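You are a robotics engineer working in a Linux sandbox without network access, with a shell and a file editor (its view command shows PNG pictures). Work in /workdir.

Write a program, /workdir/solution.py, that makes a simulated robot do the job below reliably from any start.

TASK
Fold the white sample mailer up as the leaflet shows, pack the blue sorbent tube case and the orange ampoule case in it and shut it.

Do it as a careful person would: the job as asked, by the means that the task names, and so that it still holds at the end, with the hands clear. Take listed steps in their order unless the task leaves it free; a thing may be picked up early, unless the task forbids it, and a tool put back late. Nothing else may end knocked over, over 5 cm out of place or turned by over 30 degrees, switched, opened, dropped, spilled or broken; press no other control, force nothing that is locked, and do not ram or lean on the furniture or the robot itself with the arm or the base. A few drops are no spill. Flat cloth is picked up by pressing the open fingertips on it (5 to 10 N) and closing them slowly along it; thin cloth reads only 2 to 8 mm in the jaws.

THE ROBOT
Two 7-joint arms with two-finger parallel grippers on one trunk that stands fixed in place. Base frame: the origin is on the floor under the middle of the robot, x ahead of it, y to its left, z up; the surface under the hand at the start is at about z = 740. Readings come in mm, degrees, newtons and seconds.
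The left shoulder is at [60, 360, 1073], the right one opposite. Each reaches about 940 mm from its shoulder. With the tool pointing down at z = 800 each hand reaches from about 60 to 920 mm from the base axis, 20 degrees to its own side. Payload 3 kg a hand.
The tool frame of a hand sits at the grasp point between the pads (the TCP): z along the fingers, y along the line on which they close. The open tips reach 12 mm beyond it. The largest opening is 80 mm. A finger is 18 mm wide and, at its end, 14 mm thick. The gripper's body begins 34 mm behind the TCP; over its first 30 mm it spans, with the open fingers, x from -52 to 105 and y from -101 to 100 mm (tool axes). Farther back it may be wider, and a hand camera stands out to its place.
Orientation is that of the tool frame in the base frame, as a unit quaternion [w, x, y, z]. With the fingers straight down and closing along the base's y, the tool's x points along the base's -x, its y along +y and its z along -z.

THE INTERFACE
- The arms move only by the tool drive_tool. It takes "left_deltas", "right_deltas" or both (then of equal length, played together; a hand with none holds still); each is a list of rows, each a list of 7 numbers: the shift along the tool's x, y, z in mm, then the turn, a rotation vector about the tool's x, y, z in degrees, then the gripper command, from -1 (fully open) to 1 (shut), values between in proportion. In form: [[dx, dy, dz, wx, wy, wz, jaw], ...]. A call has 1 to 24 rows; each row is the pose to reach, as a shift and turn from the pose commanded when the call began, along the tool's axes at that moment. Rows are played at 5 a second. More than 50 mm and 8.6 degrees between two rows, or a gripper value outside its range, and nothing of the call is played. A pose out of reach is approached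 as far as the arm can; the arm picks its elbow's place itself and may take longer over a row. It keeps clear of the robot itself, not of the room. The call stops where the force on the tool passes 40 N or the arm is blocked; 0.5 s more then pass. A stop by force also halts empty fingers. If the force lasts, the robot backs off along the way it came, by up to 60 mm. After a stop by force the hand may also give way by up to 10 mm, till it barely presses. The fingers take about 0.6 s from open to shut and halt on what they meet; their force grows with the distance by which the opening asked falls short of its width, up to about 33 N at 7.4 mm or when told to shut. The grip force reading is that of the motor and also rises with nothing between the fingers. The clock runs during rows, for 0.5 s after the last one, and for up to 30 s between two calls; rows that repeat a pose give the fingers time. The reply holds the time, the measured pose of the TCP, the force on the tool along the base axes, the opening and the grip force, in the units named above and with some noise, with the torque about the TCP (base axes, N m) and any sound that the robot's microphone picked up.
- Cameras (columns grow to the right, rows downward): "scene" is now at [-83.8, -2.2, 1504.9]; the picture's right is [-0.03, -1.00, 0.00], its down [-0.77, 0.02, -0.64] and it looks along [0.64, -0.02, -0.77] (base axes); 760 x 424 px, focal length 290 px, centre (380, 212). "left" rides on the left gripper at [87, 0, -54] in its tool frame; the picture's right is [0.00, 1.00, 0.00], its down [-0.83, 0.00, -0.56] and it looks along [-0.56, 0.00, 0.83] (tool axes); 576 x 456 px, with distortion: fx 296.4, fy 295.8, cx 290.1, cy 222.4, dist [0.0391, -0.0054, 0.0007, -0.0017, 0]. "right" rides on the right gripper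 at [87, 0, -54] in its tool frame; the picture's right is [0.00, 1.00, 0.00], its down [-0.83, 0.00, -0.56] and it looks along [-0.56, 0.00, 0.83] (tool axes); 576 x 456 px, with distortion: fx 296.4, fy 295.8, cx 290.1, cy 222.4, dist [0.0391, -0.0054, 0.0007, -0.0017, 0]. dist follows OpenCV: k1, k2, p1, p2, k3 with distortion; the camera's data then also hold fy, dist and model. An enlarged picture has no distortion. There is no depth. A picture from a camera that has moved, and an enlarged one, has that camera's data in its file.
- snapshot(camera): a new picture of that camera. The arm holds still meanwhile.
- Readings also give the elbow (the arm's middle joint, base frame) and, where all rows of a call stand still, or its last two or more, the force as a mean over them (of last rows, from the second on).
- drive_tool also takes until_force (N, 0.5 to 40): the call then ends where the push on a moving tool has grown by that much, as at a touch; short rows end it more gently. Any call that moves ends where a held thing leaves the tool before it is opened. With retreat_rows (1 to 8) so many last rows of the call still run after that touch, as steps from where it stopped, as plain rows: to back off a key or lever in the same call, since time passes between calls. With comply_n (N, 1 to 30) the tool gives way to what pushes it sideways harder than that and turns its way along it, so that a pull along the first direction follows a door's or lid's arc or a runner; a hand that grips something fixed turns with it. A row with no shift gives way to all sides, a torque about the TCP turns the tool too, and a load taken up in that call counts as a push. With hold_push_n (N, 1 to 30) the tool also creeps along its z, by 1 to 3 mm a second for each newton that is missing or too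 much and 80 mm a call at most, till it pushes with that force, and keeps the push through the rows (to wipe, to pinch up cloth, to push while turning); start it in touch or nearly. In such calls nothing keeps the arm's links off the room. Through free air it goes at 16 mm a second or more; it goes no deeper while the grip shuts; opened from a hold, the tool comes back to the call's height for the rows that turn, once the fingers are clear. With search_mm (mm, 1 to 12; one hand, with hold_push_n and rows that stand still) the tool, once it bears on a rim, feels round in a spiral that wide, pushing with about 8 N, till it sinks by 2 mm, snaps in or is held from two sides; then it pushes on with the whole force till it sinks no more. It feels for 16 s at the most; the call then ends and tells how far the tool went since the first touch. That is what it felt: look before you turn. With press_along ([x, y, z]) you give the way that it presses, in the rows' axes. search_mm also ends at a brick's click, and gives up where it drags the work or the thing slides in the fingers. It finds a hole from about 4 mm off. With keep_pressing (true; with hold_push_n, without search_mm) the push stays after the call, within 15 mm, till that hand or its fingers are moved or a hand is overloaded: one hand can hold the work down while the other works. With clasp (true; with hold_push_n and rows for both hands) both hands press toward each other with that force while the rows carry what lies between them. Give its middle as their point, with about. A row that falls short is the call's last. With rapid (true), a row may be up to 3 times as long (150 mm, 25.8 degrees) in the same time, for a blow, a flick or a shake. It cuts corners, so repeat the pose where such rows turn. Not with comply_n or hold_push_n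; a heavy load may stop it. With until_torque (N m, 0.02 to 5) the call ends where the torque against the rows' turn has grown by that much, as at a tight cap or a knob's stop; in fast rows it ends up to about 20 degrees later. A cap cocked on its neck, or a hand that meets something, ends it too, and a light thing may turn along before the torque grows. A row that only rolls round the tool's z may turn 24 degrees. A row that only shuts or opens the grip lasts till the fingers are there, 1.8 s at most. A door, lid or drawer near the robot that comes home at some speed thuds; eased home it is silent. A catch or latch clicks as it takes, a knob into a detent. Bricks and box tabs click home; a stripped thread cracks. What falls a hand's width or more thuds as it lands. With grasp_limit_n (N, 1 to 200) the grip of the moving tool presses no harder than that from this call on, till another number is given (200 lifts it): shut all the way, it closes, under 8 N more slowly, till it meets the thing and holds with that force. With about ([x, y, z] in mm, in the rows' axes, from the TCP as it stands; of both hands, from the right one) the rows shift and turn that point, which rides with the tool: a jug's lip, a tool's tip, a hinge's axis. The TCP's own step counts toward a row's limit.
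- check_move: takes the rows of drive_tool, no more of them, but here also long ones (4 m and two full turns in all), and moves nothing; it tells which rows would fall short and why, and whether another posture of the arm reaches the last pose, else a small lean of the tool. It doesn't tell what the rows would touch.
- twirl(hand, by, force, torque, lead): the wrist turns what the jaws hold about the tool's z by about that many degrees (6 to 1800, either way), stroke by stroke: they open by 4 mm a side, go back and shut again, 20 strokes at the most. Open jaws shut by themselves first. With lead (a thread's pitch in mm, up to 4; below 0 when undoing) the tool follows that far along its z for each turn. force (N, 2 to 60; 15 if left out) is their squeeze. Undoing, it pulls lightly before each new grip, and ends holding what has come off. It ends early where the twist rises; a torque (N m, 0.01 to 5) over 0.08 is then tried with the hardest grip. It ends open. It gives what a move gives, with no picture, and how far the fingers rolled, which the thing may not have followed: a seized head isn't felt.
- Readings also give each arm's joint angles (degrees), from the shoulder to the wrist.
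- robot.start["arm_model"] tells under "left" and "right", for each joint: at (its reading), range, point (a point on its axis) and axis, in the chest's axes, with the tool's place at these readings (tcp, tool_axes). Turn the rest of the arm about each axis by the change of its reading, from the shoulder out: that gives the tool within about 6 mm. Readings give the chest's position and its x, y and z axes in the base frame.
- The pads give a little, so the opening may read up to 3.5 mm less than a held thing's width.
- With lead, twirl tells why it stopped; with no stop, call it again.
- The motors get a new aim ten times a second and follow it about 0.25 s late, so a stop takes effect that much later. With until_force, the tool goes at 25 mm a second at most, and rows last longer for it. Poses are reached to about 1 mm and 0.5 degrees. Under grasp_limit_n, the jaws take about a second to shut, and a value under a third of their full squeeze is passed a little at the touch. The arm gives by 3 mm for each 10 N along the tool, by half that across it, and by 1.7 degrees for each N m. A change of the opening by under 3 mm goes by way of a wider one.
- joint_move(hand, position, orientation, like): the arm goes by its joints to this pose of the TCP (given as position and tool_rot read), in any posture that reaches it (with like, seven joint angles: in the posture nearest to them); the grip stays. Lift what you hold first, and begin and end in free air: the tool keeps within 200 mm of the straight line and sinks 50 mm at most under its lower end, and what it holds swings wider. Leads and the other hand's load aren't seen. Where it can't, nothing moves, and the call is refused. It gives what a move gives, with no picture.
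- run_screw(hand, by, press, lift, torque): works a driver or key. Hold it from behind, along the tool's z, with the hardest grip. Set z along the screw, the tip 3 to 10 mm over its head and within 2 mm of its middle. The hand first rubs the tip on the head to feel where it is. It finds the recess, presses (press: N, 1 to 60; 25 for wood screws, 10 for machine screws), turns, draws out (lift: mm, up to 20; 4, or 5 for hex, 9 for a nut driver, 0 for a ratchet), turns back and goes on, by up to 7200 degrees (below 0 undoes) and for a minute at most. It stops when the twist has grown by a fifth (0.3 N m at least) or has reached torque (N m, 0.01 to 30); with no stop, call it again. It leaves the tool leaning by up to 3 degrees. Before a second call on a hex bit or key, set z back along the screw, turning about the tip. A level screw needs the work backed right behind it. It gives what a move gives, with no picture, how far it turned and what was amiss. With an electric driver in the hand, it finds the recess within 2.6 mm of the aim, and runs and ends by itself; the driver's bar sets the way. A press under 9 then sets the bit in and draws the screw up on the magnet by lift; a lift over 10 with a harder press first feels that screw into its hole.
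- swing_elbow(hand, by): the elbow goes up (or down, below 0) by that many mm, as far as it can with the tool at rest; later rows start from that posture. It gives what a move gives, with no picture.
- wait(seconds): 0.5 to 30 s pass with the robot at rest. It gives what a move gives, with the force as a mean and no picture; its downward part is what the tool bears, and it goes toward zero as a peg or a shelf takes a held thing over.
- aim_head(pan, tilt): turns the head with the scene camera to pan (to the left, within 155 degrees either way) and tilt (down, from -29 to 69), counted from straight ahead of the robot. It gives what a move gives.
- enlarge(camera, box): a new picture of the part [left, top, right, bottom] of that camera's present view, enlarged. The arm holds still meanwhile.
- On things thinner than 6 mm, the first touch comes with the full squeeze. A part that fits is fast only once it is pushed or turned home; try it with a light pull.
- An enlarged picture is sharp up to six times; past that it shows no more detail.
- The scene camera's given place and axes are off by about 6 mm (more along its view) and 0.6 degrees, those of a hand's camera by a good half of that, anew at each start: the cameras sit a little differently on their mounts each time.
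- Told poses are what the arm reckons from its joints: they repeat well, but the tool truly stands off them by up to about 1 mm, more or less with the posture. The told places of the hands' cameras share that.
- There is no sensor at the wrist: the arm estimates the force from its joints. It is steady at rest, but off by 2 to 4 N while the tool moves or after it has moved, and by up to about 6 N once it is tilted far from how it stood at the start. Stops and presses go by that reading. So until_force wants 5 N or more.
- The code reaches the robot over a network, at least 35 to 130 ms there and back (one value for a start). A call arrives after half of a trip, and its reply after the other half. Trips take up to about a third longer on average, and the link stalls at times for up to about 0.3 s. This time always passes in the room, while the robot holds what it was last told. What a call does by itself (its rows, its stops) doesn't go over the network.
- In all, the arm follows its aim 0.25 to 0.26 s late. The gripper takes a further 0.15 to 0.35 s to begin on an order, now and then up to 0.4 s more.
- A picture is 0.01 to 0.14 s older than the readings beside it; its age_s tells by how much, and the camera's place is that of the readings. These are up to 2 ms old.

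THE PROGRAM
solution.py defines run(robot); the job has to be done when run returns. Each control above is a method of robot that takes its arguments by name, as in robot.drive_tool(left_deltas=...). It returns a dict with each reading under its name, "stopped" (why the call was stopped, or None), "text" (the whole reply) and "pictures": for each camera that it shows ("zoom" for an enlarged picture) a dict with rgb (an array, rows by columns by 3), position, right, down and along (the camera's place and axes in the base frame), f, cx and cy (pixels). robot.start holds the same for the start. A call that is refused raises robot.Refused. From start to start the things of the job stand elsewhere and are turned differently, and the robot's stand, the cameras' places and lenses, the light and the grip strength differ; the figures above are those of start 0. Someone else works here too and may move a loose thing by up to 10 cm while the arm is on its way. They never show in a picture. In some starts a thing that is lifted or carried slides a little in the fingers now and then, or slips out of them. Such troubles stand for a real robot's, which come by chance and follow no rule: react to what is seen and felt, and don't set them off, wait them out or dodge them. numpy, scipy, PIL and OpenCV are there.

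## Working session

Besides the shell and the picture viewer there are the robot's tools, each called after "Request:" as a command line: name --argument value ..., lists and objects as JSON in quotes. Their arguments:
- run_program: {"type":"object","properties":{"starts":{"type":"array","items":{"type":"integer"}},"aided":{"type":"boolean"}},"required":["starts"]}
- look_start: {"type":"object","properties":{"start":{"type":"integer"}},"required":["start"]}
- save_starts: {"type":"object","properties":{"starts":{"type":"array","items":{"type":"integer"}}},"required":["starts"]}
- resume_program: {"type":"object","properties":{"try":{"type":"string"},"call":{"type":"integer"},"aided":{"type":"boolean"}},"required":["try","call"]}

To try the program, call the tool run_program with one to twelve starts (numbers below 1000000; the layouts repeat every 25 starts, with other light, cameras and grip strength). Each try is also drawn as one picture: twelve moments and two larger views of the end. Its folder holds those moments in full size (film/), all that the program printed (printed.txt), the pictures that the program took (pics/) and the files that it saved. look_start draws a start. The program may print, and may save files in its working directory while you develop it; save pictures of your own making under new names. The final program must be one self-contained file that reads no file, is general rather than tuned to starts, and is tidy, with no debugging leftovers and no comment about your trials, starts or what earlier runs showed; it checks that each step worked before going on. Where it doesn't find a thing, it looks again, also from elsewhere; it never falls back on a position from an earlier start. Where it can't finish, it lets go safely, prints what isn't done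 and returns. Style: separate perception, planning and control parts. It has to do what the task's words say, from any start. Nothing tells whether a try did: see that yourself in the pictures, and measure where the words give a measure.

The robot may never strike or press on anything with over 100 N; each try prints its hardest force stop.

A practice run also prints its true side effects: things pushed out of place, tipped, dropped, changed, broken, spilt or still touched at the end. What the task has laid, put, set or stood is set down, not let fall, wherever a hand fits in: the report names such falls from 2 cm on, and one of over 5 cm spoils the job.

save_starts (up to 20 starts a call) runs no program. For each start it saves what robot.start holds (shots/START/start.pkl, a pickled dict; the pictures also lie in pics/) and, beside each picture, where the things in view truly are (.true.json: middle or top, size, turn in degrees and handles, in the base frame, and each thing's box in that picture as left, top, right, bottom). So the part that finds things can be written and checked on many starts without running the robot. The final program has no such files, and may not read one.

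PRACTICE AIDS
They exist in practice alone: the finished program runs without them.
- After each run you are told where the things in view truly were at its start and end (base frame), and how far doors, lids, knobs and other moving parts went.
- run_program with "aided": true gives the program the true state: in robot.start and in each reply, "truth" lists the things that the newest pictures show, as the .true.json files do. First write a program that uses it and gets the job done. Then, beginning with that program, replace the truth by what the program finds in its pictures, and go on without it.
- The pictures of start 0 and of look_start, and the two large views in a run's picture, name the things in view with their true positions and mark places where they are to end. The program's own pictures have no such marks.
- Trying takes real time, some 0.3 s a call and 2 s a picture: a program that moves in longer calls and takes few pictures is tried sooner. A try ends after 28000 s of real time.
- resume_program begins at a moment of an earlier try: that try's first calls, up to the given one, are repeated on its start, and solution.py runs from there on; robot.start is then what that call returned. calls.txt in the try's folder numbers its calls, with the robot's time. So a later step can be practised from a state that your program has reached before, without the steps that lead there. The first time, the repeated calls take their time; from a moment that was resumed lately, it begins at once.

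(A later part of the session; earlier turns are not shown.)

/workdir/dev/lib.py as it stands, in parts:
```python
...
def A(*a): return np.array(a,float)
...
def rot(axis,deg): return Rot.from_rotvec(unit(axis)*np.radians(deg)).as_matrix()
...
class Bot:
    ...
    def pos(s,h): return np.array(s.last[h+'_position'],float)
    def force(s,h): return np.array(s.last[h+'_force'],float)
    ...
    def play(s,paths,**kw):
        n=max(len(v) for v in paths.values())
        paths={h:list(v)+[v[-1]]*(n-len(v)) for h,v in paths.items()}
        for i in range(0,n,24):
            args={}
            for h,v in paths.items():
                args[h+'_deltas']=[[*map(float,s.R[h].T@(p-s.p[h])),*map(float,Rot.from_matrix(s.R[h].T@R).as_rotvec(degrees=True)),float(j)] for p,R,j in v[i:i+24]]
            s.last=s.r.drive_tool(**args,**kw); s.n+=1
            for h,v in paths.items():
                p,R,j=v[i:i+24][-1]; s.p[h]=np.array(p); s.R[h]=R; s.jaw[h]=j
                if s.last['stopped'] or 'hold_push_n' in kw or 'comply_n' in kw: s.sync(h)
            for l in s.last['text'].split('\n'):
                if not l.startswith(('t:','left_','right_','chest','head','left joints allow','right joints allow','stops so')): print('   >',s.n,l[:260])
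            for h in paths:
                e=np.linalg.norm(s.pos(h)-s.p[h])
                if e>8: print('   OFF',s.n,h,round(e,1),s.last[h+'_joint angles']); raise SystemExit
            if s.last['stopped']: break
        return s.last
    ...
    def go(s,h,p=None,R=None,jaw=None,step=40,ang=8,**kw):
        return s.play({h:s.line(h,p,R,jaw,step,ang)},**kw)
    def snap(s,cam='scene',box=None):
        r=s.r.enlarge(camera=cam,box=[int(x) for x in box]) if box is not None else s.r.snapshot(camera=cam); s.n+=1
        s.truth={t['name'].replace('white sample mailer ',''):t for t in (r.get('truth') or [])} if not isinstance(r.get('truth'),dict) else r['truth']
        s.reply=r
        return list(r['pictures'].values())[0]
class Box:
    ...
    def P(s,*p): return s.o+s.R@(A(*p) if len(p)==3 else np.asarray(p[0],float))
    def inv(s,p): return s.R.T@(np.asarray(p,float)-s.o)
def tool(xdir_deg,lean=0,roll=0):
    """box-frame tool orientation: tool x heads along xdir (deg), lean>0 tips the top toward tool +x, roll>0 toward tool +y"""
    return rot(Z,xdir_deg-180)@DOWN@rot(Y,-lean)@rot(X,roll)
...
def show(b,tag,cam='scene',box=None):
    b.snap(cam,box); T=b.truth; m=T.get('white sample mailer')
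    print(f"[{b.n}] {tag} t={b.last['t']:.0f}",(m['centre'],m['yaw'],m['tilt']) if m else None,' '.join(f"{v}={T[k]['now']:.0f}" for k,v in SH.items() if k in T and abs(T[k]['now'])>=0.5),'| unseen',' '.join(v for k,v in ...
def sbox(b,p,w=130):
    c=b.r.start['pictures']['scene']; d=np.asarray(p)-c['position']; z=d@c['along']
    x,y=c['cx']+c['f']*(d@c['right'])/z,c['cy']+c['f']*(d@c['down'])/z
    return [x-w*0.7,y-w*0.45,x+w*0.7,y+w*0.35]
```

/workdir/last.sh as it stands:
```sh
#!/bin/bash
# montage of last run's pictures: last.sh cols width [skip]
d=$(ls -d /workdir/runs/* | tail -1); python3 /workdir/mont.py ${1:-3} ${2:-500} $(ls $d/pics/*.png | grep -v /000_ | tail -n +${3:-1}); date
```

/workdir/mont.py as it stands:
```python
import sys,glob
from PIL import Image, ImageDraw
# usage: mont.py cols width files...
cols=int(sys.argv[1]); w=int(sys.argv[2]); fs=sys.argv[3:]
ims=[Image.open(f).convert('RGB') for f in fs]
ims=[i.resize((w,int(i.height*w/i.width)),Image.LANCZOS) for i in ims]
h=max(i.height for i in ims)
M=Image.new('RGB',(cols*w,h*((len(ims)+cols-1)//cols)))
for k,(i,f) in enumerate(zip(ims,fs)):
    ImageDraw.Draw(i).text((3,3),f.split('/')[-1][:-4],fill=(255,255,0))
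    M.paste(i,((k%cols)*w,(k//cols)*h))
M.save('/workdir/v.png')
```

Request:
run_program --starts '[0]' --aided true

```text
start 0: the program ran to its end; ended at 34 s after 30 calls; force stops 0; side effects: sample mailer is still touched; sample mailer back is still touched; picture: runs/008_start0/film.png
truly, at the start (base frame, mm): white sample mailer middle [546.0, -134.0, 741.0], turned -93.0 degrees; blue sorbent tube case middle [584.0, 268.0, 752.0], turned 52.0 degrees; white sample mailer inside top [550.0, -134.0, 743.0], turned -93.0 degrees; orange ampoule case middle [650.0, 215.0, 752.0], turned 52.0 degrees; grey post tray middle [617.0, 242.0, 744.0], turned 52.0 degrees; white sample mailer right back ear middle [621.0, -252.0, 741.0], turned to 0.0 degrees (shut 90.0, open 0.0); white sample mailer right outer wall middle [538.0, -257.0, 741.0], turned to -0.0 degrees (shut 90.0, open 0.0); white sample mailer right wall top middle [536.0, -290.0, 741.0], turned to 0.0 degrees (shut 90.0, open 0.0); white sample mailer right lid wing middle [705.0, -247.0, 741.0], turned to 0.0 degrees (shut 90.0, open 0.0); white sample mailer right inner wall middle [534.0, -322.0, 741.0], turned to 0.0 degrees (shut 90.0, open 0.0); white sample mailer back wall middle [629.0, -139.0, 741.0], turned to -0.0 degrees (shut 90.0, open 0.0); white sample mailer left inner wall middle [557.0, 54.0, 741.0], turned to 0.0 degrees (shut 90.0, open 0.0); white sample mailer right front ear middle [457.0, -242.0, 741.0], turned to -0.0 degrees (shut 90.0, open 0.0); white sample mailer lid middle [711.0, -144.0, 741.0], turned to -0.0 degrees (shut 90.0, open 0.0); white sample mailer left wall top middle [555.0, 22.0, 741.0], turned to 0.0 degrees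 (shut 90.0, open 0.0); white sample mailer front wall middle [462.0, -129.0, 741.0], turned to 0.0 degrees (shut 90.0, open 0.0)
truly, at the end (base frame, mm): white sample mailer middle [548.0, -136.0, 742.0], turned -93.0 degrees; blue sorbent tube case middle [584.0, 268.0, 752.0], turned 52.0 degrees; white sample mailer inside top [552.0, -137.0, 743.0], turned -93.0 degrees; orange ampoule case middle [650.0, 215.0, 752.0], turned 52.0 degrees; white sample mailer left back ear middle [635.0, -27.0, 742.0], turned to 0.0 degrees (shut 90.0, open 0.0); white sample mailer left outer wall middle [553.0, -14.0, 742.0], turned to 0.0 degrees (shut 90.0, open 0.0); white sample mailer back wall middle [631.0, -140.0, 741.0], turned to 0.0 degrees (shut 90.0, open 0.0); white sample mailer right front ear middle [460.0, -246.0, 742.0], turned to 0.0 degrees (shut 90.0, open 0.0); white sample mailer left wall top middle [555.0, 19.0, 742.0], turned to -0.0 degrees (shut 90.0, open 0.0); white sample mailer front wall middle [465.0, -133.0, 742.0], turned to 0.0 degrees (shut 90.0, open 0.0); white sample mailer left lid wing middle [718.0, -41.0, 741.0], turned to 0.0 degrees (shut 90.0, open 0.0); white sample mailer left inner wall middle [556.0, 51.0, 742.0], turned to -0.0 degrees (shut 90.0, open 0.0); white sample mailer left front ear middle [471.0, -19.0, 742.0], turned to 0.0 degrees (shut 90.0, open 0.0); white sample mailer lid middle [713.0, -144.0, 742.0], turned to -0.0 degrees (shut 90.0, open 0.0); white sample mailer right outer wall middle [542.0, -259.0, 742.0], turned to -0.0 degrees (shut 90.0, open 0.0); white sample mailer right wall top middle [540.0, -292.0, 742.0], turned to -0.0 degrees (shut 90.0, open 0.0)
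truly, parts that move: white sample mailer right back ear turns from 90 (shut) to 0 (open) degrees: 0 at the start, 0 to 0 on the way, -0 at the end; white sample mailer right outer wall turns from 90 (shut) to 0 (open) degrees: -0 at the start, -0 to -0 on the way, -0 at the end; white sample mailer right wall top turns from 90 (shut) to 0 (open) degrees: 0 at the start, 0 to 0 on the way, -0 at the end; white sample mailer right lid wing turns from 90 (shut) to 0 (open) degrees: 0 at the start, 0 to 0 on the way, 0 at the end; white sample mailer right inner wall turns from 90 (shut) to 0 (open) degrees: 0 at the start, 0 to 0 on the way, 0 at the end; white sample mailer back wall turns from 90 (shut) to 0 (open) degrees: -0 at the start, -0 to -0 on the way, 0 at the end; white sample mailer left inner wall turns from 90 (shut) to 0 (open) degrees: 0 at the start, 0 to 0 on the way, -0 at the end; white sample mailer right front ear turns from 90 (shut) to 0 (open) degrees: -0 at the start, -0 to -0 on the way, 0 at the end
   > 4 stopped in row 5 (left hand): the force on the tool changed by as much as was asked; the commanded pose now lies on the row's line, as far along as the tool got
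[-73.5  46.8  17.6] [1.  1.  2.1]
   > 7 stopped in row 14 (right hand): the force on the tool changed by as much as was asked; the commanded pose now lies on the row's line, as far along as the tool got
[  70.1 -134.5   12. ] [-1.   1.1  1.1]
[  70.7 -127.2   12.1] [1.  0.1 0.3]
-114 [  70.2 -123.    12.8] [0.1 0.2 1. ]
-113 [  70.3 -122.5   12.8] [0.1 0.7 1.4]
-112 [  70.4 -121.5   12.4] [-1.3 -0.7  1.5]
-111.5 [  70.3 -121.1   12.5] [-1.7 -0.2  1.3]
-111 [  70.2 -120.9   12.6] [-1.4 -1.2  0.3]
[20] touch t=26 ([547.0, -136.0, 742.0], -93.0, 0)  | unseen T rbe ri rw
[  70.6 -120.3   17.8] [-1.7  1.6  1.9] [-5.6 -0.8 13.9]
[22] arc 5 t=28 ([548.0, -136.0, 742.0], -93.0, 0)  | unseen T rbe ri rw
[  70.2 -118.9   22.1] [-1.1  2.7 -0.4] [-3.   0.5 12.4]
[24] arc 10 t=30 ([548.0, -136.0, 742.0], -93.0, 0)  | unseen T rbe ri rw
[  70.8 -116.9   31.8] [ 0.6 -0.2 -1.1] [-3.2  0.1 13.4]
[26] arc 20 t=31 ([548.0, -136.0, 742.0], -93.0, 0)  | unseen T rbe ri rw
[  70.7 -112.9   40.6] [0.4 1.1 0.3] [-3.5 -0.5 14.3]
[28] arc 30 t=33 ([548.0, -136.0, 742.0], -93.0, 0)  | unseen T rbe ri rw
[30] free t=34 ([548.0, -136.0, 742.0], -93.0, 0)  | unseen T rbe ri rw
```

```bash
cd /workdir; ./last.sh
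```

```text
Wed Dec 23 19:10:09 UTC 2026
```

View /workdir/v.png

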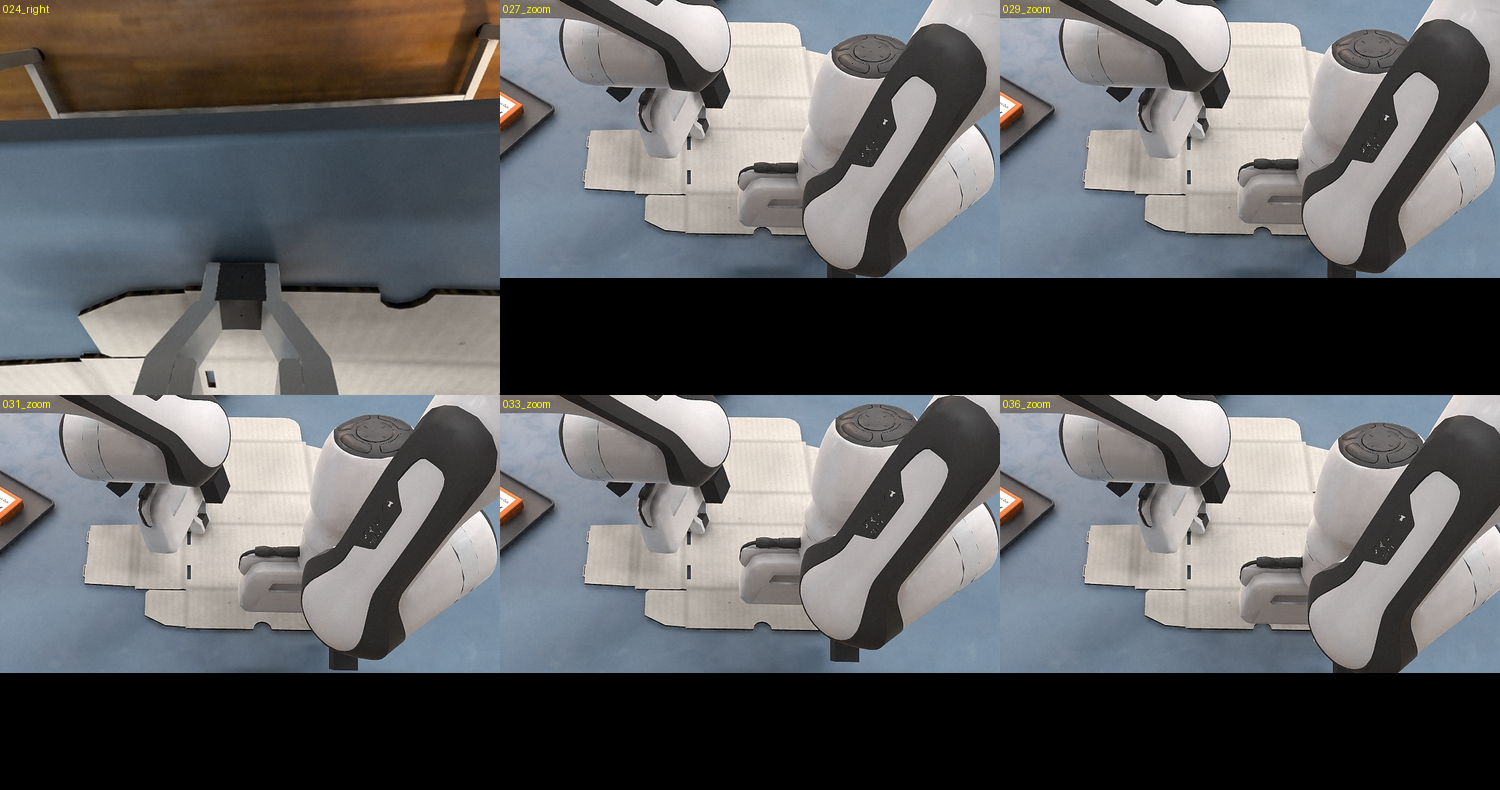

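```bash
cd /workdir; cat > dev/e1.py <<'E'
def J(g): return 1-g/40
def run(robot):
    b=Bot(robot); B=Box(546,-134,-93.4); zb=sbox(b,B.o)
    def pose(c,tip,R): # contact point c (tool frame) at tip (box frame)
        R=B.R@R; return B.P(tip)-R@A(*c),R
    # tool x heads to +u: tool y = -v.  finger A (-y) on the floor, finger B (+y) outside the front wall
    def T(roll): return tool(0,0,0)@rot(X,roll)
    print(T(0)[:,1], T(10)[:,1])
    def at(g,roll,z,v=-50): return (*pose((0,-g/2,12),(35,v,z),T(roll)),J(g))
    b.go('right',*at(70,2,100))
    b.go('right',*at(70,2,8))
    b.go('right',*at(70,2,0),step=2)
    def st(tag):
        print(tag,B.inv(b.pos('right')),b.force('right')@B.R,b.last['right_finger_gap'],b.last['right_grip_force'])
    st('down'); show(b,'down','right')
    for g in (66,62.5,59):
        b.play({'right':[at(g,2,0)]*3}); st(g); show(b,g,'right')
    for r in (-3,-8,-13,-18):
        b.go('right',*at(59,r,0),ang=1.5); st(r); show(b,r,'right')
    b.play({'right':[at(72,-18,0)]*3}); st('open'); show(b,'open','right')
    b.go('right',*at(72,-18,50)); show(b,'up','right')
E
cat dev/lib.py dev/e1.py > solution.py
```

```text
(no output)
```

Request:
run_program --starts '[0]' --aided true

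```text
start 0: the program ran to its end; ended at 18 s after 22 calls; force stops 1, the hardest at 40 N; side effects: none; picture: runs/009_start0/film.png
truly, at the start (base frame, mm): white sample mailer middle [546.0, -134.0, 741.0], turned -93.0 degrees; blue sorbent tube case middle [584.0, 268.0, 752.0], turned 52.0 degrees; white sample mailer inside top [550.0, -134.0, 743.0], turned -93.0 degrees; orange ampoule case middle [650.0, 215.0, 752.0], turned 52.0 degrees; grey post tray middle [617.0, 242.0, 744.0], turned 52.0 degrees; white sample mailer right back ear middle [621.0, -252.0, 741.0], turned to 0.0 degrees (shut 90.0, open 0.0); white sample mailer right outer wall middle [538.0, -257.0, 741.0], turned to -0.0 degrees (shut 90.0, open 0.0); white sample mailer right wall top middle [536.0, -290.0, 741.0], turned to 0.0 degrees (shut 90.0, open 0.0); white sample mailer right lid wing middle [705.0, -247.0, 741.0], turned to 0.0 degrees (shut 90.0, open 0.0); white sample mailer right inner wall middle [534.0, -322.0, 741.0], turned to 0.0 degrees (shut 90.0, open 0.0); white sample mailer back wall middle [629.0, -139.0, 741.0], turned to -0.0 degrees (shut 90.0, open 0.0); white sample mailer left inner wall middle [557.0, 54.0, 741.0], turned to 0.0 degrees (shut 90.0, open 0.0); white sample mailer right front ear middle [457.0, -242.0, 741.0], turned to -0.0 degrees (shut 90.0, open 0.0); white sample mailer lid middle [711.0, -144.0, 741.0], turned to -0.0 degrees (shut 90.0, open 0.0); white sample mailer left wall top middle [555.0, 22.0, 741.0], turned to 0.0 degrees (shut 90.0, open 0.0); white sample mailer front wall middle [462.0, -129.0, 741.0], turned to 0.0 degrees (shut 90.0, open 0.0)
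truly, at the end (base frame, mm): white sample mailer middle [552.0, -133.0, 742.0], turned -93.0 degrees; blue sorbent tube case middle [584.0, 268.0, 752.0], turned 52.0 degrees; white sample mailer inside top [556.0, -133.0, 743.0], turned -93.0 degrees; orange ampoule case middle [650.0, 215.0, 752.0], turned 52.0 degrees; white sample mailer front wall middle [469.0, -128.0, 742.0], turned to 1.3 degrees (shut 90.0, open 0.0); white sample mailer right front ear middle [463.0, -242.0, 742.0], turned to 0.0 degrees (shut 90.0, open 0.0); white sample mailer right outer wall middle [545.0, -256.0, 742.0], turned to 0.3 degrees (shut 90.0, open 0.0); white sample mailer right wall top middle [543.0, -288.0, 742.0], turned to -0.0 degrees (shut 90.0, open 0.0); white sample mailer left front ear middle [476.0, -15.0, 742.0], turned to 0.0 degrees (shut 90.0, open 0.0); white sample mailer back wall middle [635.0, -137.0, 742.0], turned to -0.0 degrees (shut 90.0, open 0.0); white sample mailer right inner wall middle [541.0, -321.0, 742.0], turned to -0.0 degrees (shut 90.0, open 0.0); white sample mailer left outer wall middle [558.0, -10.0, 742.0], turned to 0.0 degrees (shut 90.0, open 0.0); white sample mailer right back ear middle [627.0, -251.0, 742.0], turned to 0.0 degrees (shut 90.0, open 0.0); white sample mailer left wall top middle [560.0, 23.0, 742.0], turned to -0.0 degrees (shut 90.0, open 0.0); white sample mailer left back ear middle [640.0, -24.0, 742.0], turned to 0.0 degrees (shut 90.0, open 0.0); white sample mailer left inner wall middle [562.0, 55.0, 742.0], turned to -0.0 degrees (shut 90.0, open 0.0)
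truly, parts that move: white sample mailer right back ear turns from 90 (shut) to 0 (open) degrees: 0 at the start, 0 to 0 on the way, 0 at the end; white sample mailer right outer wall turns from 90 (shut) to 0 (open) degrees: -0 at the start, -0 to 0.3 on the way, 0.3 at the end; white sample mailer right wall top turns from 90 (shut) to 0 (open) degrees: 0 at the start, 0 to 0 on the way, -0 at the end; white sample mailer right lid wing turns from 90 (shut) to 0 (open) degrees: 0 at the start, 0 to 0 on the way, 0 at the end; white sample mailer right inner wall turns from 90 (shut) to 0 (open) degrees: 0 at the start, 0 to 0 on the way, -0 at the end; white sample mailer back wall turns from 90 (shut) to 0 (open) degrees: -0 at the start, -0 to -0 on the way, -0 at the end; white sample mailer left inner wall turns from 90 (shut) to 0 (open) degrees: 0 at the start, 0 to 0 on the way, -0 at the end; white sample mailer right front ear turns from 90 (shut) to 0 (open) degrees: -0 at the start, -0 to -0 on the way, 0 at the end
[ 0. -1.  0.] [ 0.  -1.  -0.2]
down [ 35.2 -85.8  13.5] [ 1.8 -2.2  8. ] 70.0 0.1
[4] down t=5 ([546.0, -134.0, 742.0], -93.0, 0)  | unseen L T lw rw
66 [ 35.3 -84.2  13.4] [ 1.1 -2.1  7.5] 65.9 0.0
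[6] 66 t=7 ([545.0, -134.0, 742.0], -93.0, 0)  | unseen L T lw rw
62.5 [ 34.7 -82.   13.5] [ 1.2 -2.2  8.6] 62.0 0.0
[8] 62.5 t=8 ([547.0, -133.0, 742.0], -93.0, 0)  | unseen L T lw rw
59 [ 34.8 -79.1  13.6] [1.3 4.2 7.7] 73.0 0.1
[10] 59 t=10 ([550.0, -133.0, 742.0], -93.0, 0)  | unseen L T lw rw
-3 [ 34.8 -78.7  16.2] [-0.4 -0.5  5.5] 58.7 0.1
[12] -3 t=11 ([550.0, -133.0, 741.0], -93.0, 0) F=1 | unseen L T lw rw
-8 [ 34.5 -77.1  19.3] [-1.2 -0.6  8. ] 58.5 0.0
[14] -8 t=12 ([550.0, -133.0, 741.0], -93.0, 0) F=1 | unseen L T lw rw
-13 [ 34.7 -75.1  22.4] [ 0.6 -1.5 13. ] 57.9 0.2
[16] -13 t=14 ([550.0, -133.0, 741.0], -93.0, 0) F=1 | unseen L T lw rw
-18 [ 34.8 -73.4  25.4] [ 1.6 -2.4 15.2] 57.8 0.0
[18] -18 t=16 ([551.0, -133.0, 741.0], -93.0, 0) F=1 | unseen L T lw rw
   > 19 stopped in row 3 (right hand): the force on the tool passed its limit at 40 N (the readings are from after the stop); the commanded pose is now the measured one
open [ 35.  -75.8  27.4] [2.2 0.4 6. ] 63.2 0.3
[20] open t=17 ([552.0, -133.0, 741.0], -93.0, 0) F=1 | unseen L T lw rw
[22] up t=18 ([552.0, -133.0, 742.0], -93.0, 0) F=1 | unseen L T lw rw
```

```bash
cd /workdir; ./last.sh 4 400
```

```text
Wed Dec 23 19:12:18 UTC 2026
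```

View /workdir/v.png

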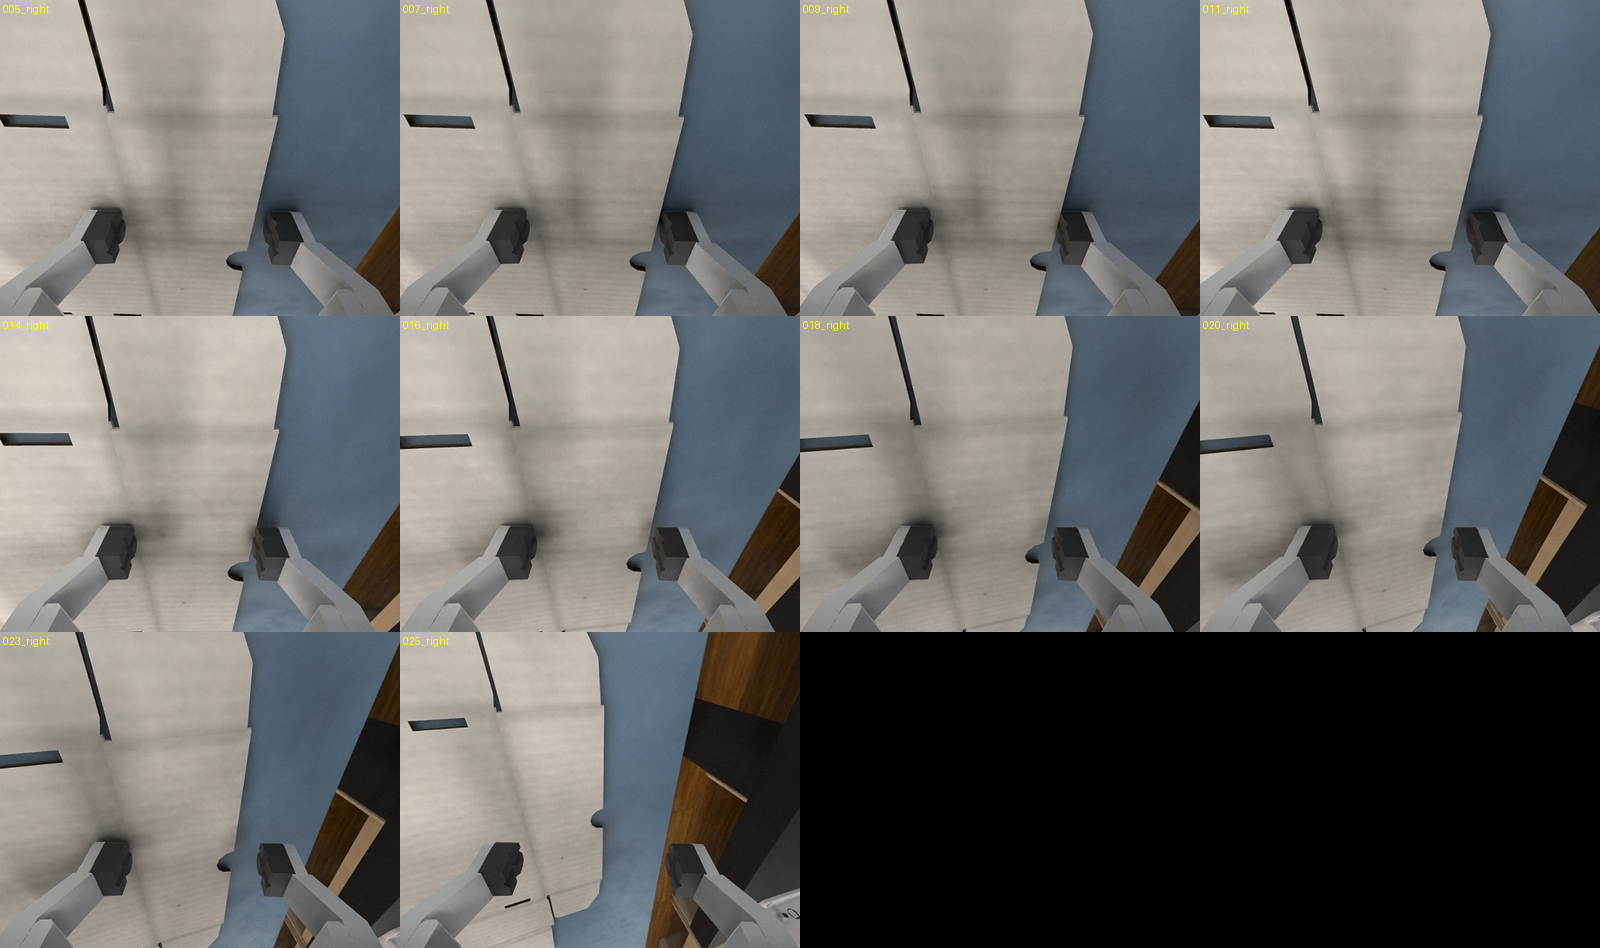

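```bash
cd /workdir; cat > dev/e1.py <<'E'
def J(g): return 1-g/40
def run(robot):
    b=Bot(robot); B=Box(546,-134,-93.4); zb=sbox(b,B.o)
    def pose(c,tip,R): # contact point c (tool frame) at tip (box frame)
        R=B.R@R; return B.P(tip)-R@A(*c),R
    def T(roll): return tool(0,0,0)@rot(X,roll)
    def at(g,roll,z,v=-48,j=None): return (*pose((0,-g/2-14,12),(35,v+14,z),T(roll)),J(g) if j is None else j)
    b.go('right',*at(70,1.5,100))
    b.go('right',*at(70,1.5,8))
    b.go('right',*at(70,1.5,-0.5),step=2)
    def st(tag):
        print(tag,B.inv(b.pos('right')),b.force('right')@B.R,b.last['right_finger_gap'],b.last['right_grip_force'])
    st('down')
    b.play({'right':[at(70,1.5,-0.5,j=1)]*8},grasp_limit_n=6); st('shut'); show(b,'shut','right')
    g=b.last['right_finger_gap']; v=-48-(70-g)/2
    for r in (-3,-8,-13,-18):
        b.go('right',*at(g,r,-0.5,v,1),ang=1.5); st(r); show(b,r,'right')
    b.go('right',*at(g,-18,10,v,1)); st('up'); show(b,'up','right')
    b.play({'right':[at(g,-18,10,v,-1)]*3}); st('open'); show(b,'open','right')
    b.go('right',*at(g,-18,50,v,-1)); show(b,'up','right')
E
cat dev/lib.py dev/e1.py > solution.py
```

```text
(no output)
```

Request:
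run_program --starts '[0]' --aided true

```text
start 0: the program ran to its end; ended at 23 s after 19 calls; force stops 0; side effects: none; picture: runs/010_start0/film.png
truly, at the start (base frame, mm): white sample mailer middle [546.0, -134.0, 741.0], turned -93.0 degrees; blue sorbent tube case middle [584.0, 268.0, 752.0], turned 52.0 degrees; white sample mailer inside top [550.0, -134.0, 743.0], turned -93.0 degrees; orange ampoule case middle [650.0, 215.0, 752.0], turned 52.0 degrees; grey post tray middle [617.0, 242.0, 744.0], turned 52.0 degrees; white sample mailer right back ear middle [621.0, -252.0, 741.0], turned to 0.0 degrees (shut 90.0, open 0.0); white sample mailer right outer wall middle [538.0, -257.0, 741.0], turned to -0.0 degrees (shut 90.0, open 0.0); white sample mailer right wall top middle [536.0, -290.0, 741.0], turned to 0.0 degrees (shut 90.0, open 0.0); white sample mailer right lid wing middle [705.0, -247.0, 741.0], turned to 0.0 degrees (shut 90.0, open 0.0); white sample mailer right inner wall middle [534.0, -322.0, 741.0], turned to 0.0 degrees (shut 90.0, open 0.0); white sample mailer back wall middle [629.0, -139.0, 741.0], turned to -0.0 degrees (shut 90.0, open 0.0); white sample mailer left inner wall middle [557.0, 54.0, 741.0], turned to 0.0 degrees (shut 90.0, open 0.0); white sample mailer right front ear middle [457.0, -242.0, 741.0], turned to -0.0 degrees (shut 90.0, open 0.0); white sample mailer lid middle [711.0, -144.0, 741.0], turned to -0.0 degrees (shut 90.0, open 0.0); white sample mailer left wall top middle [555.0, 22.0, 741.0], turned to 0.0 degrees (shut 90.0, open 0.0); white sample mailer front wall middle [462.0, -129.0, 741.0], turned to 0.0 degrees (shut 90.0, open 0.0)
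truly, at the end (base frame, mm): white sample mailer middle [541.0, -132.0, 742.0], turned -94.0 degrees; blue sorbent tube case middle [584.0, 268.0, 752.0], turned 52.0 degrees; white sample mailer inside top [545.0, -133.0, 743.0], turned -94.0 degrees; orange ampoule case middle [650.0, 215.0, 752.0], turned 52.0 degrees; white sample mailer front wall middle [458.0, -127.0, 742.0], turned to 0.5 degrees (shut 90.0, open 0.0); white sample mailer right front ear middle [452.0, -240.0, 742.0], turned to 0.0 degrees (shut 90.0, open 0.0); white sample mailer right outer wall middle [533.0, -255.0, 742.0], turned to 0.2 degrees (shut 90.0, open 0.0); white sample mailer right wall top middle [531.0, -288.0, 742.0], turned to -0.0 degrees (shut 90.0, open 0.0); white sample mailer left front ear middle [467.0, -14.0, 742.0], turned to 0.0 degrees (shut 90.0, open 0.0); white sample mailer back wall middle [625.0, -138.0, 742.0], turned to -0.0 degrees (shut 90.0, open 0.0); white sample mailer right inner wall middle [529.0, -320.0, 742.0], turned to -0.0 degrees (shut 90.0, open 0.0); white sample mailer right back ear middle [616.0, -251.0, 742.0], turned to 0.0 degrees (shut 90.0, open 0.0); white sample mailer left outer wall middle [550.0, -10.0, 742.0], turned to 0.0 degrees (shut 90.0, open 0.0); white sample mailer left wall top middle [552.0, 23.0, 742.0], turned to -0.0 degrees (shut 90.0, open 0.0); white sample mailer left back ear middle [631.0, -24.0, 742.0], turned to 0.0 degrees (shut 90.0, open 0.0); white sample mailer left inner wall middle [554.0, 55.0, 742.0], turned to -0.0 degrees (shut 90.0, open 0.0)
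truly, parts that move: white sample mailer right back ear turns from 90 (shut) to 0 (open) degrees: 0 at the start, 0 to 0 on the way, 0 at the end; white sample mailer right outer wall turns from 90 (shut) to 0 (open) degrees: -0 at the start, -0 to 0.4 on the way, 0.2 at the end; white sample mailer right wall top turns from 90 (shut) to 0 (open) degrees: 0 at the start, 0 to 0 on the way, -0 at the end; white sample mailer right lid wing turns from 90 (shut) to 0 (open) degrees: 0 at the start, 0 to 0 on the way, 0 at the end; white sample mailer right inner wall turns from 90 (shut) to 0 (open) degrees: 0 at the start, 0 to 0 on the way, -0 at the end; white sample mailer back wall turns from 90 (shut) to 0 (open) degrees: -0 at the start, -0 to -0 on the way, -0 at the end; white sample mailer left inner wall turns from 90 (shut) to 0 (open) degrees: 0 at the start, 0 to 0 on the way, -0 at the end; white sample mailer right front ear turns from 90 (shut) to 0 (open) degrees: -0 at the start, -0 to -0 on the way, 0 at the end
down [ 35.6 -83.4  13.5] [ 1.  -2.9  8.6] 69.7 0.0
shut [ 35.6 -83.2  13.6] [ 1.7 -0.1  8.9] 57.1 7.1
[5] shut t=13 ([548.0, -134.0, 742.0], -93.0, 0)  | unseen L T lw rw
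-3 [ 35.3 -82.2  16.1] [2.  0.3 7.9] 56.6 5.1
[7] -3 t=14 ([548.0, -134.0, 741.0], -94.0, 0) F=5 | unseen L T lw rw
-8 [ 34.8 -80.1  19. ] [1.5 3.6 4.8] 40.1 0.2
[9] -8 t=16 ([545.0, -133.0, 742.0], -94.0, 0) F=0 | unseen L T lw rw
-13 [ 35.3 -79.6  20.7] [-0.2 -0.   1.1] 19.2 0.0
[11] -13 t=17 ([541.0, -132.0, 742.0], -94.0, 0) F=0 | unseen L T lw rw
-18 [ 35.  -77.9  24.3] [ 0.2  1.3 -0.4] 0.0 16.4
[13] -18 t=19 ([541.0, -132.0, 742.0], -94.0, 0) F=0 | unseen L T lw rw
up [ 35.3 -77.9  34.7] [-0.3  2.3  1.5] 0.0 16.8
[15] up t=20 ([541.0, -132.0, 742.0], -94.0, 0) F=0 | unseen L T lw rw
open [ 35.1 -77.9  34.6] [-0.3  2.3  0.7] 79.6 0.0
[17] open t=22 ([541.0, -132.0, 742.0], -94.0, 0) F=0 | unseen L T lw rw
[19] up t=23 ([541.0, -132.0, 742.0], -94.0, 0) F=0 | unseen L T lw rw
```

```bash
cd /workdir; ./last.sh 4 400
```

```text
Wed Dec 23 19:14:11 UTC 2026
```

View /workdir/v.png

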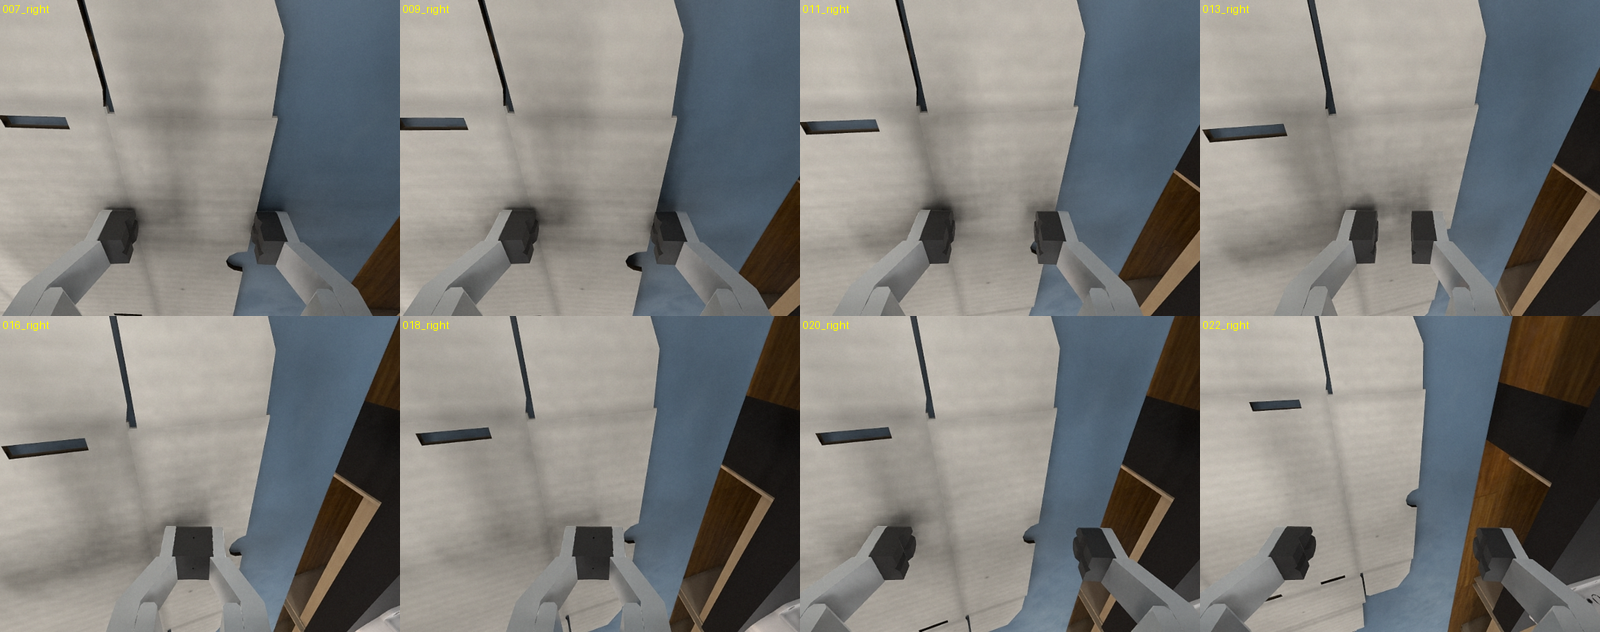

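```bash
cd /workdir; cat >> dev/lib.py <<'E'
def J(g): return 1-g/40
def tbox(b,cam='scene'):
    b.snap(cam); m=b.truth['white sample mailer']; return Box(m['centre'][0],m['centre'][1],m['yaw'])
E
cat > dev/e1.py <<'E'
def run(robot):
    b=Bot(robot); B=Box(546,-134,-93.4); zb=sbox(b,B.o)
    def pose(c,tip,R): # contact point c (tool frame) at tip (box frame)
        R=B.R@R; return B.P(tip)-R@A(*c),R
    def F():
        r=robot.wait(seconds=0.5); b.n+=1; return A(*r['right_mean force'])@B.R
    def test(tag,R,c,jaw,p,d,z=3):
        p=A(*p,z); d=A(*d,0)
        b.go('right',*pose(c,p+A(0,0,30),R),jaw)
        b.go('right',*pose(c,p+A(0,0,3),R)); f0=F()
        b.go('right',*pose(c,p+A(0,0,-7),R),step=2); f1=F(); show(b,tag+' down','right')
        b.go('right',*pose(c,p+d+A(0,0,-7),R),step=2); f2=b.force('right')@B.R; show(b,tag+' drag','right')
        print('    ',f0,f1,f2,B.inv(b.pos('right')))
        b.go('right',*pose(c,p+d+A(0,0,30),R))
    test('closed',tool(-90),(0,0,12),1,(0,0),(20,0))
    test('open',tool(-90),(0,0,12),-1,(20,0),(0,20))
    test('tilt30',tool(-90,-30),(-6,0,12),1,(20,0),(-20,0))
    test('roll12',tool(-90,0,12),(0,40,12),-1,(20,0),(0,-20))
    test('table',tool(-90),(0,0,12),1,(200,-120),(20,0),0)
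E
cat dev/lib.py dev/e1.py > solution.py
```

```text
(no output)
```

Request:
run_program --starts '[0]' --aided true

```text
start 0: the program ran to its end; ended at 37 s after 34 calls; force stops 2, the hardest at 40 N; side effects: sample mailer is still touched; picture: runs/011_start0/film.png
truly, at the start (base frame, mm): white sample mailer middle [546.0, -134.0, 741.0], turned -93.0 degrees; blue sorbent tube case middle [584.0, 268.0, 752.0], turned 52.0 degrees; white sample mailer inside top [550.0, -134.0, 743.0], turned -93.0 degrees; orange ampoule case middle [650.0, 215.0, 752.0], turned 52.0 degrees; grey post tray middle [617.0, 242.0, 744.0], turned 52.0 degrees; white sample mailer right back ear middle [621.0, -252.0, 741.0], turned to 0.0 degrees (shut 90.0, open 0.0); white sample mailer right outer wall middle [538.0, -257.0, 741.0], turned to -0.0 degrees (shut 90.0, open 0.0); white sample mailer right wall top middle [536.0, -290.0, 741.0], turned to 0.0 degrees (shut 90.0, open 0.0); white sample mailer right lid wing middle [705.0, -247.0, 741.0], turned to 0.0 degrees (shut 90.0, open 0.0); white sample mailer right inner wall middle [534.0, -322.0, 741.0], turned to 0.0 degrees (shut 90.0, open 0.0); white sample mailer back wall middle [629.0, -139.0, 741.0], turned to -0.0 degrees (shut 90.0, open 0.0); white sample mailer left inner wall middle [557.0, 54.0, 741.0], turned to 0.0 degrees (shut 90.0, open 0.0); white sample mailer right front ear middle [457.0, -242.0, 741.0], turned to -0.0 degrees (shut 90.0, open 0.0); white sample mailer lid middle [711.0, -144.0, 741.0], turned to -0.0 degrees (shut 90.0, open 0.0); white sample mailer left wall top middle [555.0, 22.0, 741.0], turned to 0.0 degrees (shut 90.0, open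 0.0); white sample mailer front wall middle [462.0, -129.0, 741.0], turned to 0.0 degrees (shut 90.0, open 0.0)
truly, at the end (base frame, mm): white sample mailer middle [541.0, -138.0, 741.0], turned -94.0 degrees; blue sorbent tube case middle [584.0, 268.0, 752.0], turned 52.0 degrees; white sample mailer inside top [545.0, -139.0, 743.0], turned -94.0 degrees; orange ampoule case middle [650.0, 215.0, 752.0], turned 52.0 degrees; white sample mailer right outer wall middle [533.0, -261.0, 742.0], turned to 0.2 degrees (shut 90.0, open 0.0); white sample mailer front wall middle [458.0, -133.0, 742.0], turned to 0.1 degrees (shut 90.0, open 0.0); white sample mailer right front ear middle [452.0, -246.0, 742.0], turned to 0.0 degrees (shut 90.0, open 0.0); white sample mailer back wall middle [625.0, -144.0, 742.0], turned to 0.0 degrees (shut 90.0, open 0.0); white sample mailer right wall top middle [531.0, -294.0, 742.0], turned to -0.0 degrees (shut 90.0, open 0.0); white sample mailer right back ear middle [615.0, -258.0, 742.0], turned to 0.0 degrees (shut 90.0, open 0.0); white sample mailer right inner wall middle [528.0, -326.0, 742.0], turned to -0.0 degrees (shut 90.0, open 0.0); white sample mailer left outer wall middle [550.0, -16.0, 741.0], turned to 0.0 degrees (shut 90.0, open 0.0); white sample mailer left front ear middle [468.0, -19.0, 742.0], turned to 0.0 degrees (shut 90.0, open 0.0); white sample mailer lid middle [707.0, -150.0, 742.0], turned to -0.0 degrees (shut 90.0, open 0.0); white sample mailer right lid wing middle [700.0, -253.0, 742.0], turned to 0.1 degrees (shut 90.0, open 0.0); white sample mailer left back ear middle [631.0, -31.0, 742.0], turned to 0.0 degrees (shut 90.0, open 0.0)
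truly, parts that move: white sample mailer right back ear turns from 90 (shut) to 0 (open) degrees: 0 at the start, 0 to 0 on the way, 0 at the end; white sample mailer right outer wall turns from 90 (shut) to 0 (open) degrees: -0 at the start, -0 to 0.2 on the way, 0.2 at the end; white sample mailer right wall top turns from 90 (shut) to 0 (open) degrees: 0 at the start, 0 to 0 on the way, -0 at the end; white sample mailer right lid wing turns from 90 (shut) to 0 (open) degrees: 0 at the start, 0 to 0.1 on the way, 0.1 at the end; white sample mailer right inner wall turns from 90 (shut) to 0 (open) degrees: 0 at the start, 0 to 0 on the way, -0 at the end; white sample mailer back wall turns from 90 (shut) to 0 (open) degrees: -0 at the start, -0 to -0 on the way, 0 at the end; white sample mailer left inner wall turns from 90 (shut) to 0 (open) degrees: 0 at the start, 0 to 0 on the way, -0 at the end; white sample mailer right front ear turns from 90 (shut) to 0 (open) degrees: -0 at the start, -0 to -0 on the way, 0 at the end
[6] closed down t=6 ([546.0, -134.0, 741.0], -93.0, 0)  | unseen T ri lw rw
[8] closed drag t=10 ([547.0, -146.0, 741.0], -93.0, 0)  | unseen T li lw rw
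     [-0.8  0.2  0.3] [ 2.4 -5.6 17.6] [-6.1 -0.6 15.6] [16.5  0.7 14.6]
[15] open down t=16 ([547.0, -146.0, 741.0], -93.0, 0)  | unseen T li lw rw
   > 16 stopped in row 5 (right hand): the force on the tool passed its limit at 40 N (the readings are from after the stop); the commanded pose is now the measured one
[17] open drag t=19 ([552.0, -146.0, 741.0], -93.0, 0)  | unseen T li lw rw
     [0.8 0.7 0.5] [ 3.8 -6.4 18.8] [ 0.1 -0.5  0.4] [18.9  5.9 14.8]
[24] tilt30 down t=24 ([552.0, -146.0, 741.0], -93.0, 0)  | unseen T li lw rw
   > 25 stopped in row 5 (right hand): the force on the tool passed its limit at 40 N (the readings are from after the stop); the commanded pose is now the measured one
[26] tilt30 drag t=27 ([554.0, -141.0, 741.0], -93.0, 0)  | unseen T li lw rw
     [-0.9 -1.   0.9] [ 2.4 -8.4 22.4] [0.1 0.6 1.6] [16.9  3.5 18. ]
[33] roll12 down t=33 ([555.0, -140.0, 741.0], -93.0, 0)  | unseen T lt li lw
   OFF 34 right 8.7 [23.0, 28.6, -2.2, 131.9, -21.2, 25.0, 44.9]
```

```bash
cd /workdir; sed -i 's/if e>8: print/if e>12: print/' dev/lib.py; cat > dev/e1.py <<'E'
def run(robot):
    b=Bot(robot); B=Box(546,-134,-93.4); zb=sbox(b,B.o)
    def pose(c,tip,R): # contact point c (tool frame) at tip (box frame)
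        R=B.R@R; return B.P(tip)-R@A(*c),R
    def T(roll): return tool(0,0,0)@rot(X,roll)
    def at(g,roll,z,v=-36,j=None): return (*pose((0,-g/2-14,12),(35,v+14,z),T(roll)),J(g) if j is None else j)
    b.go('right',*at(80,1,100))
    b.go('right',*at(80,1,8))
    b.go('right',*at(80,1,-2),step=2)
    def st(tag):
        print(tag,B.inv(b.pos('right')),b.force('right')@B.R,b.last['right_ft_torque'],b.last['right_finger_gap'],b.last['right_grip_force'])
    st('down')
    b.play({'right':[at(80,1,-2,j=1)]*3},grasp_limit_n=8); st('shut'); show(b,'shut','right')
    g=b.last['right_finger_gap']; v=-36-(80-g)/2
    for r in (-1,-3,-5,-8,-11,-14):
        b.go('right',*at(g,r,-2,v,1),ang=1.5); st(r); show(b,r,'right')
    b.go('right',*at(g,-14,10,v,1)); st('up'); show(b,'up','right')
    b.play({'right':[at(g,-14,10,v,-1)]*3}); st('open'); show(b,'open','right')
    b.go('right',*at(g,-14,50,v,-1)); show(b,'up','right')
E
cat dev/lib.py dev/e1.py > solution.py
```

```text
(no output)
```

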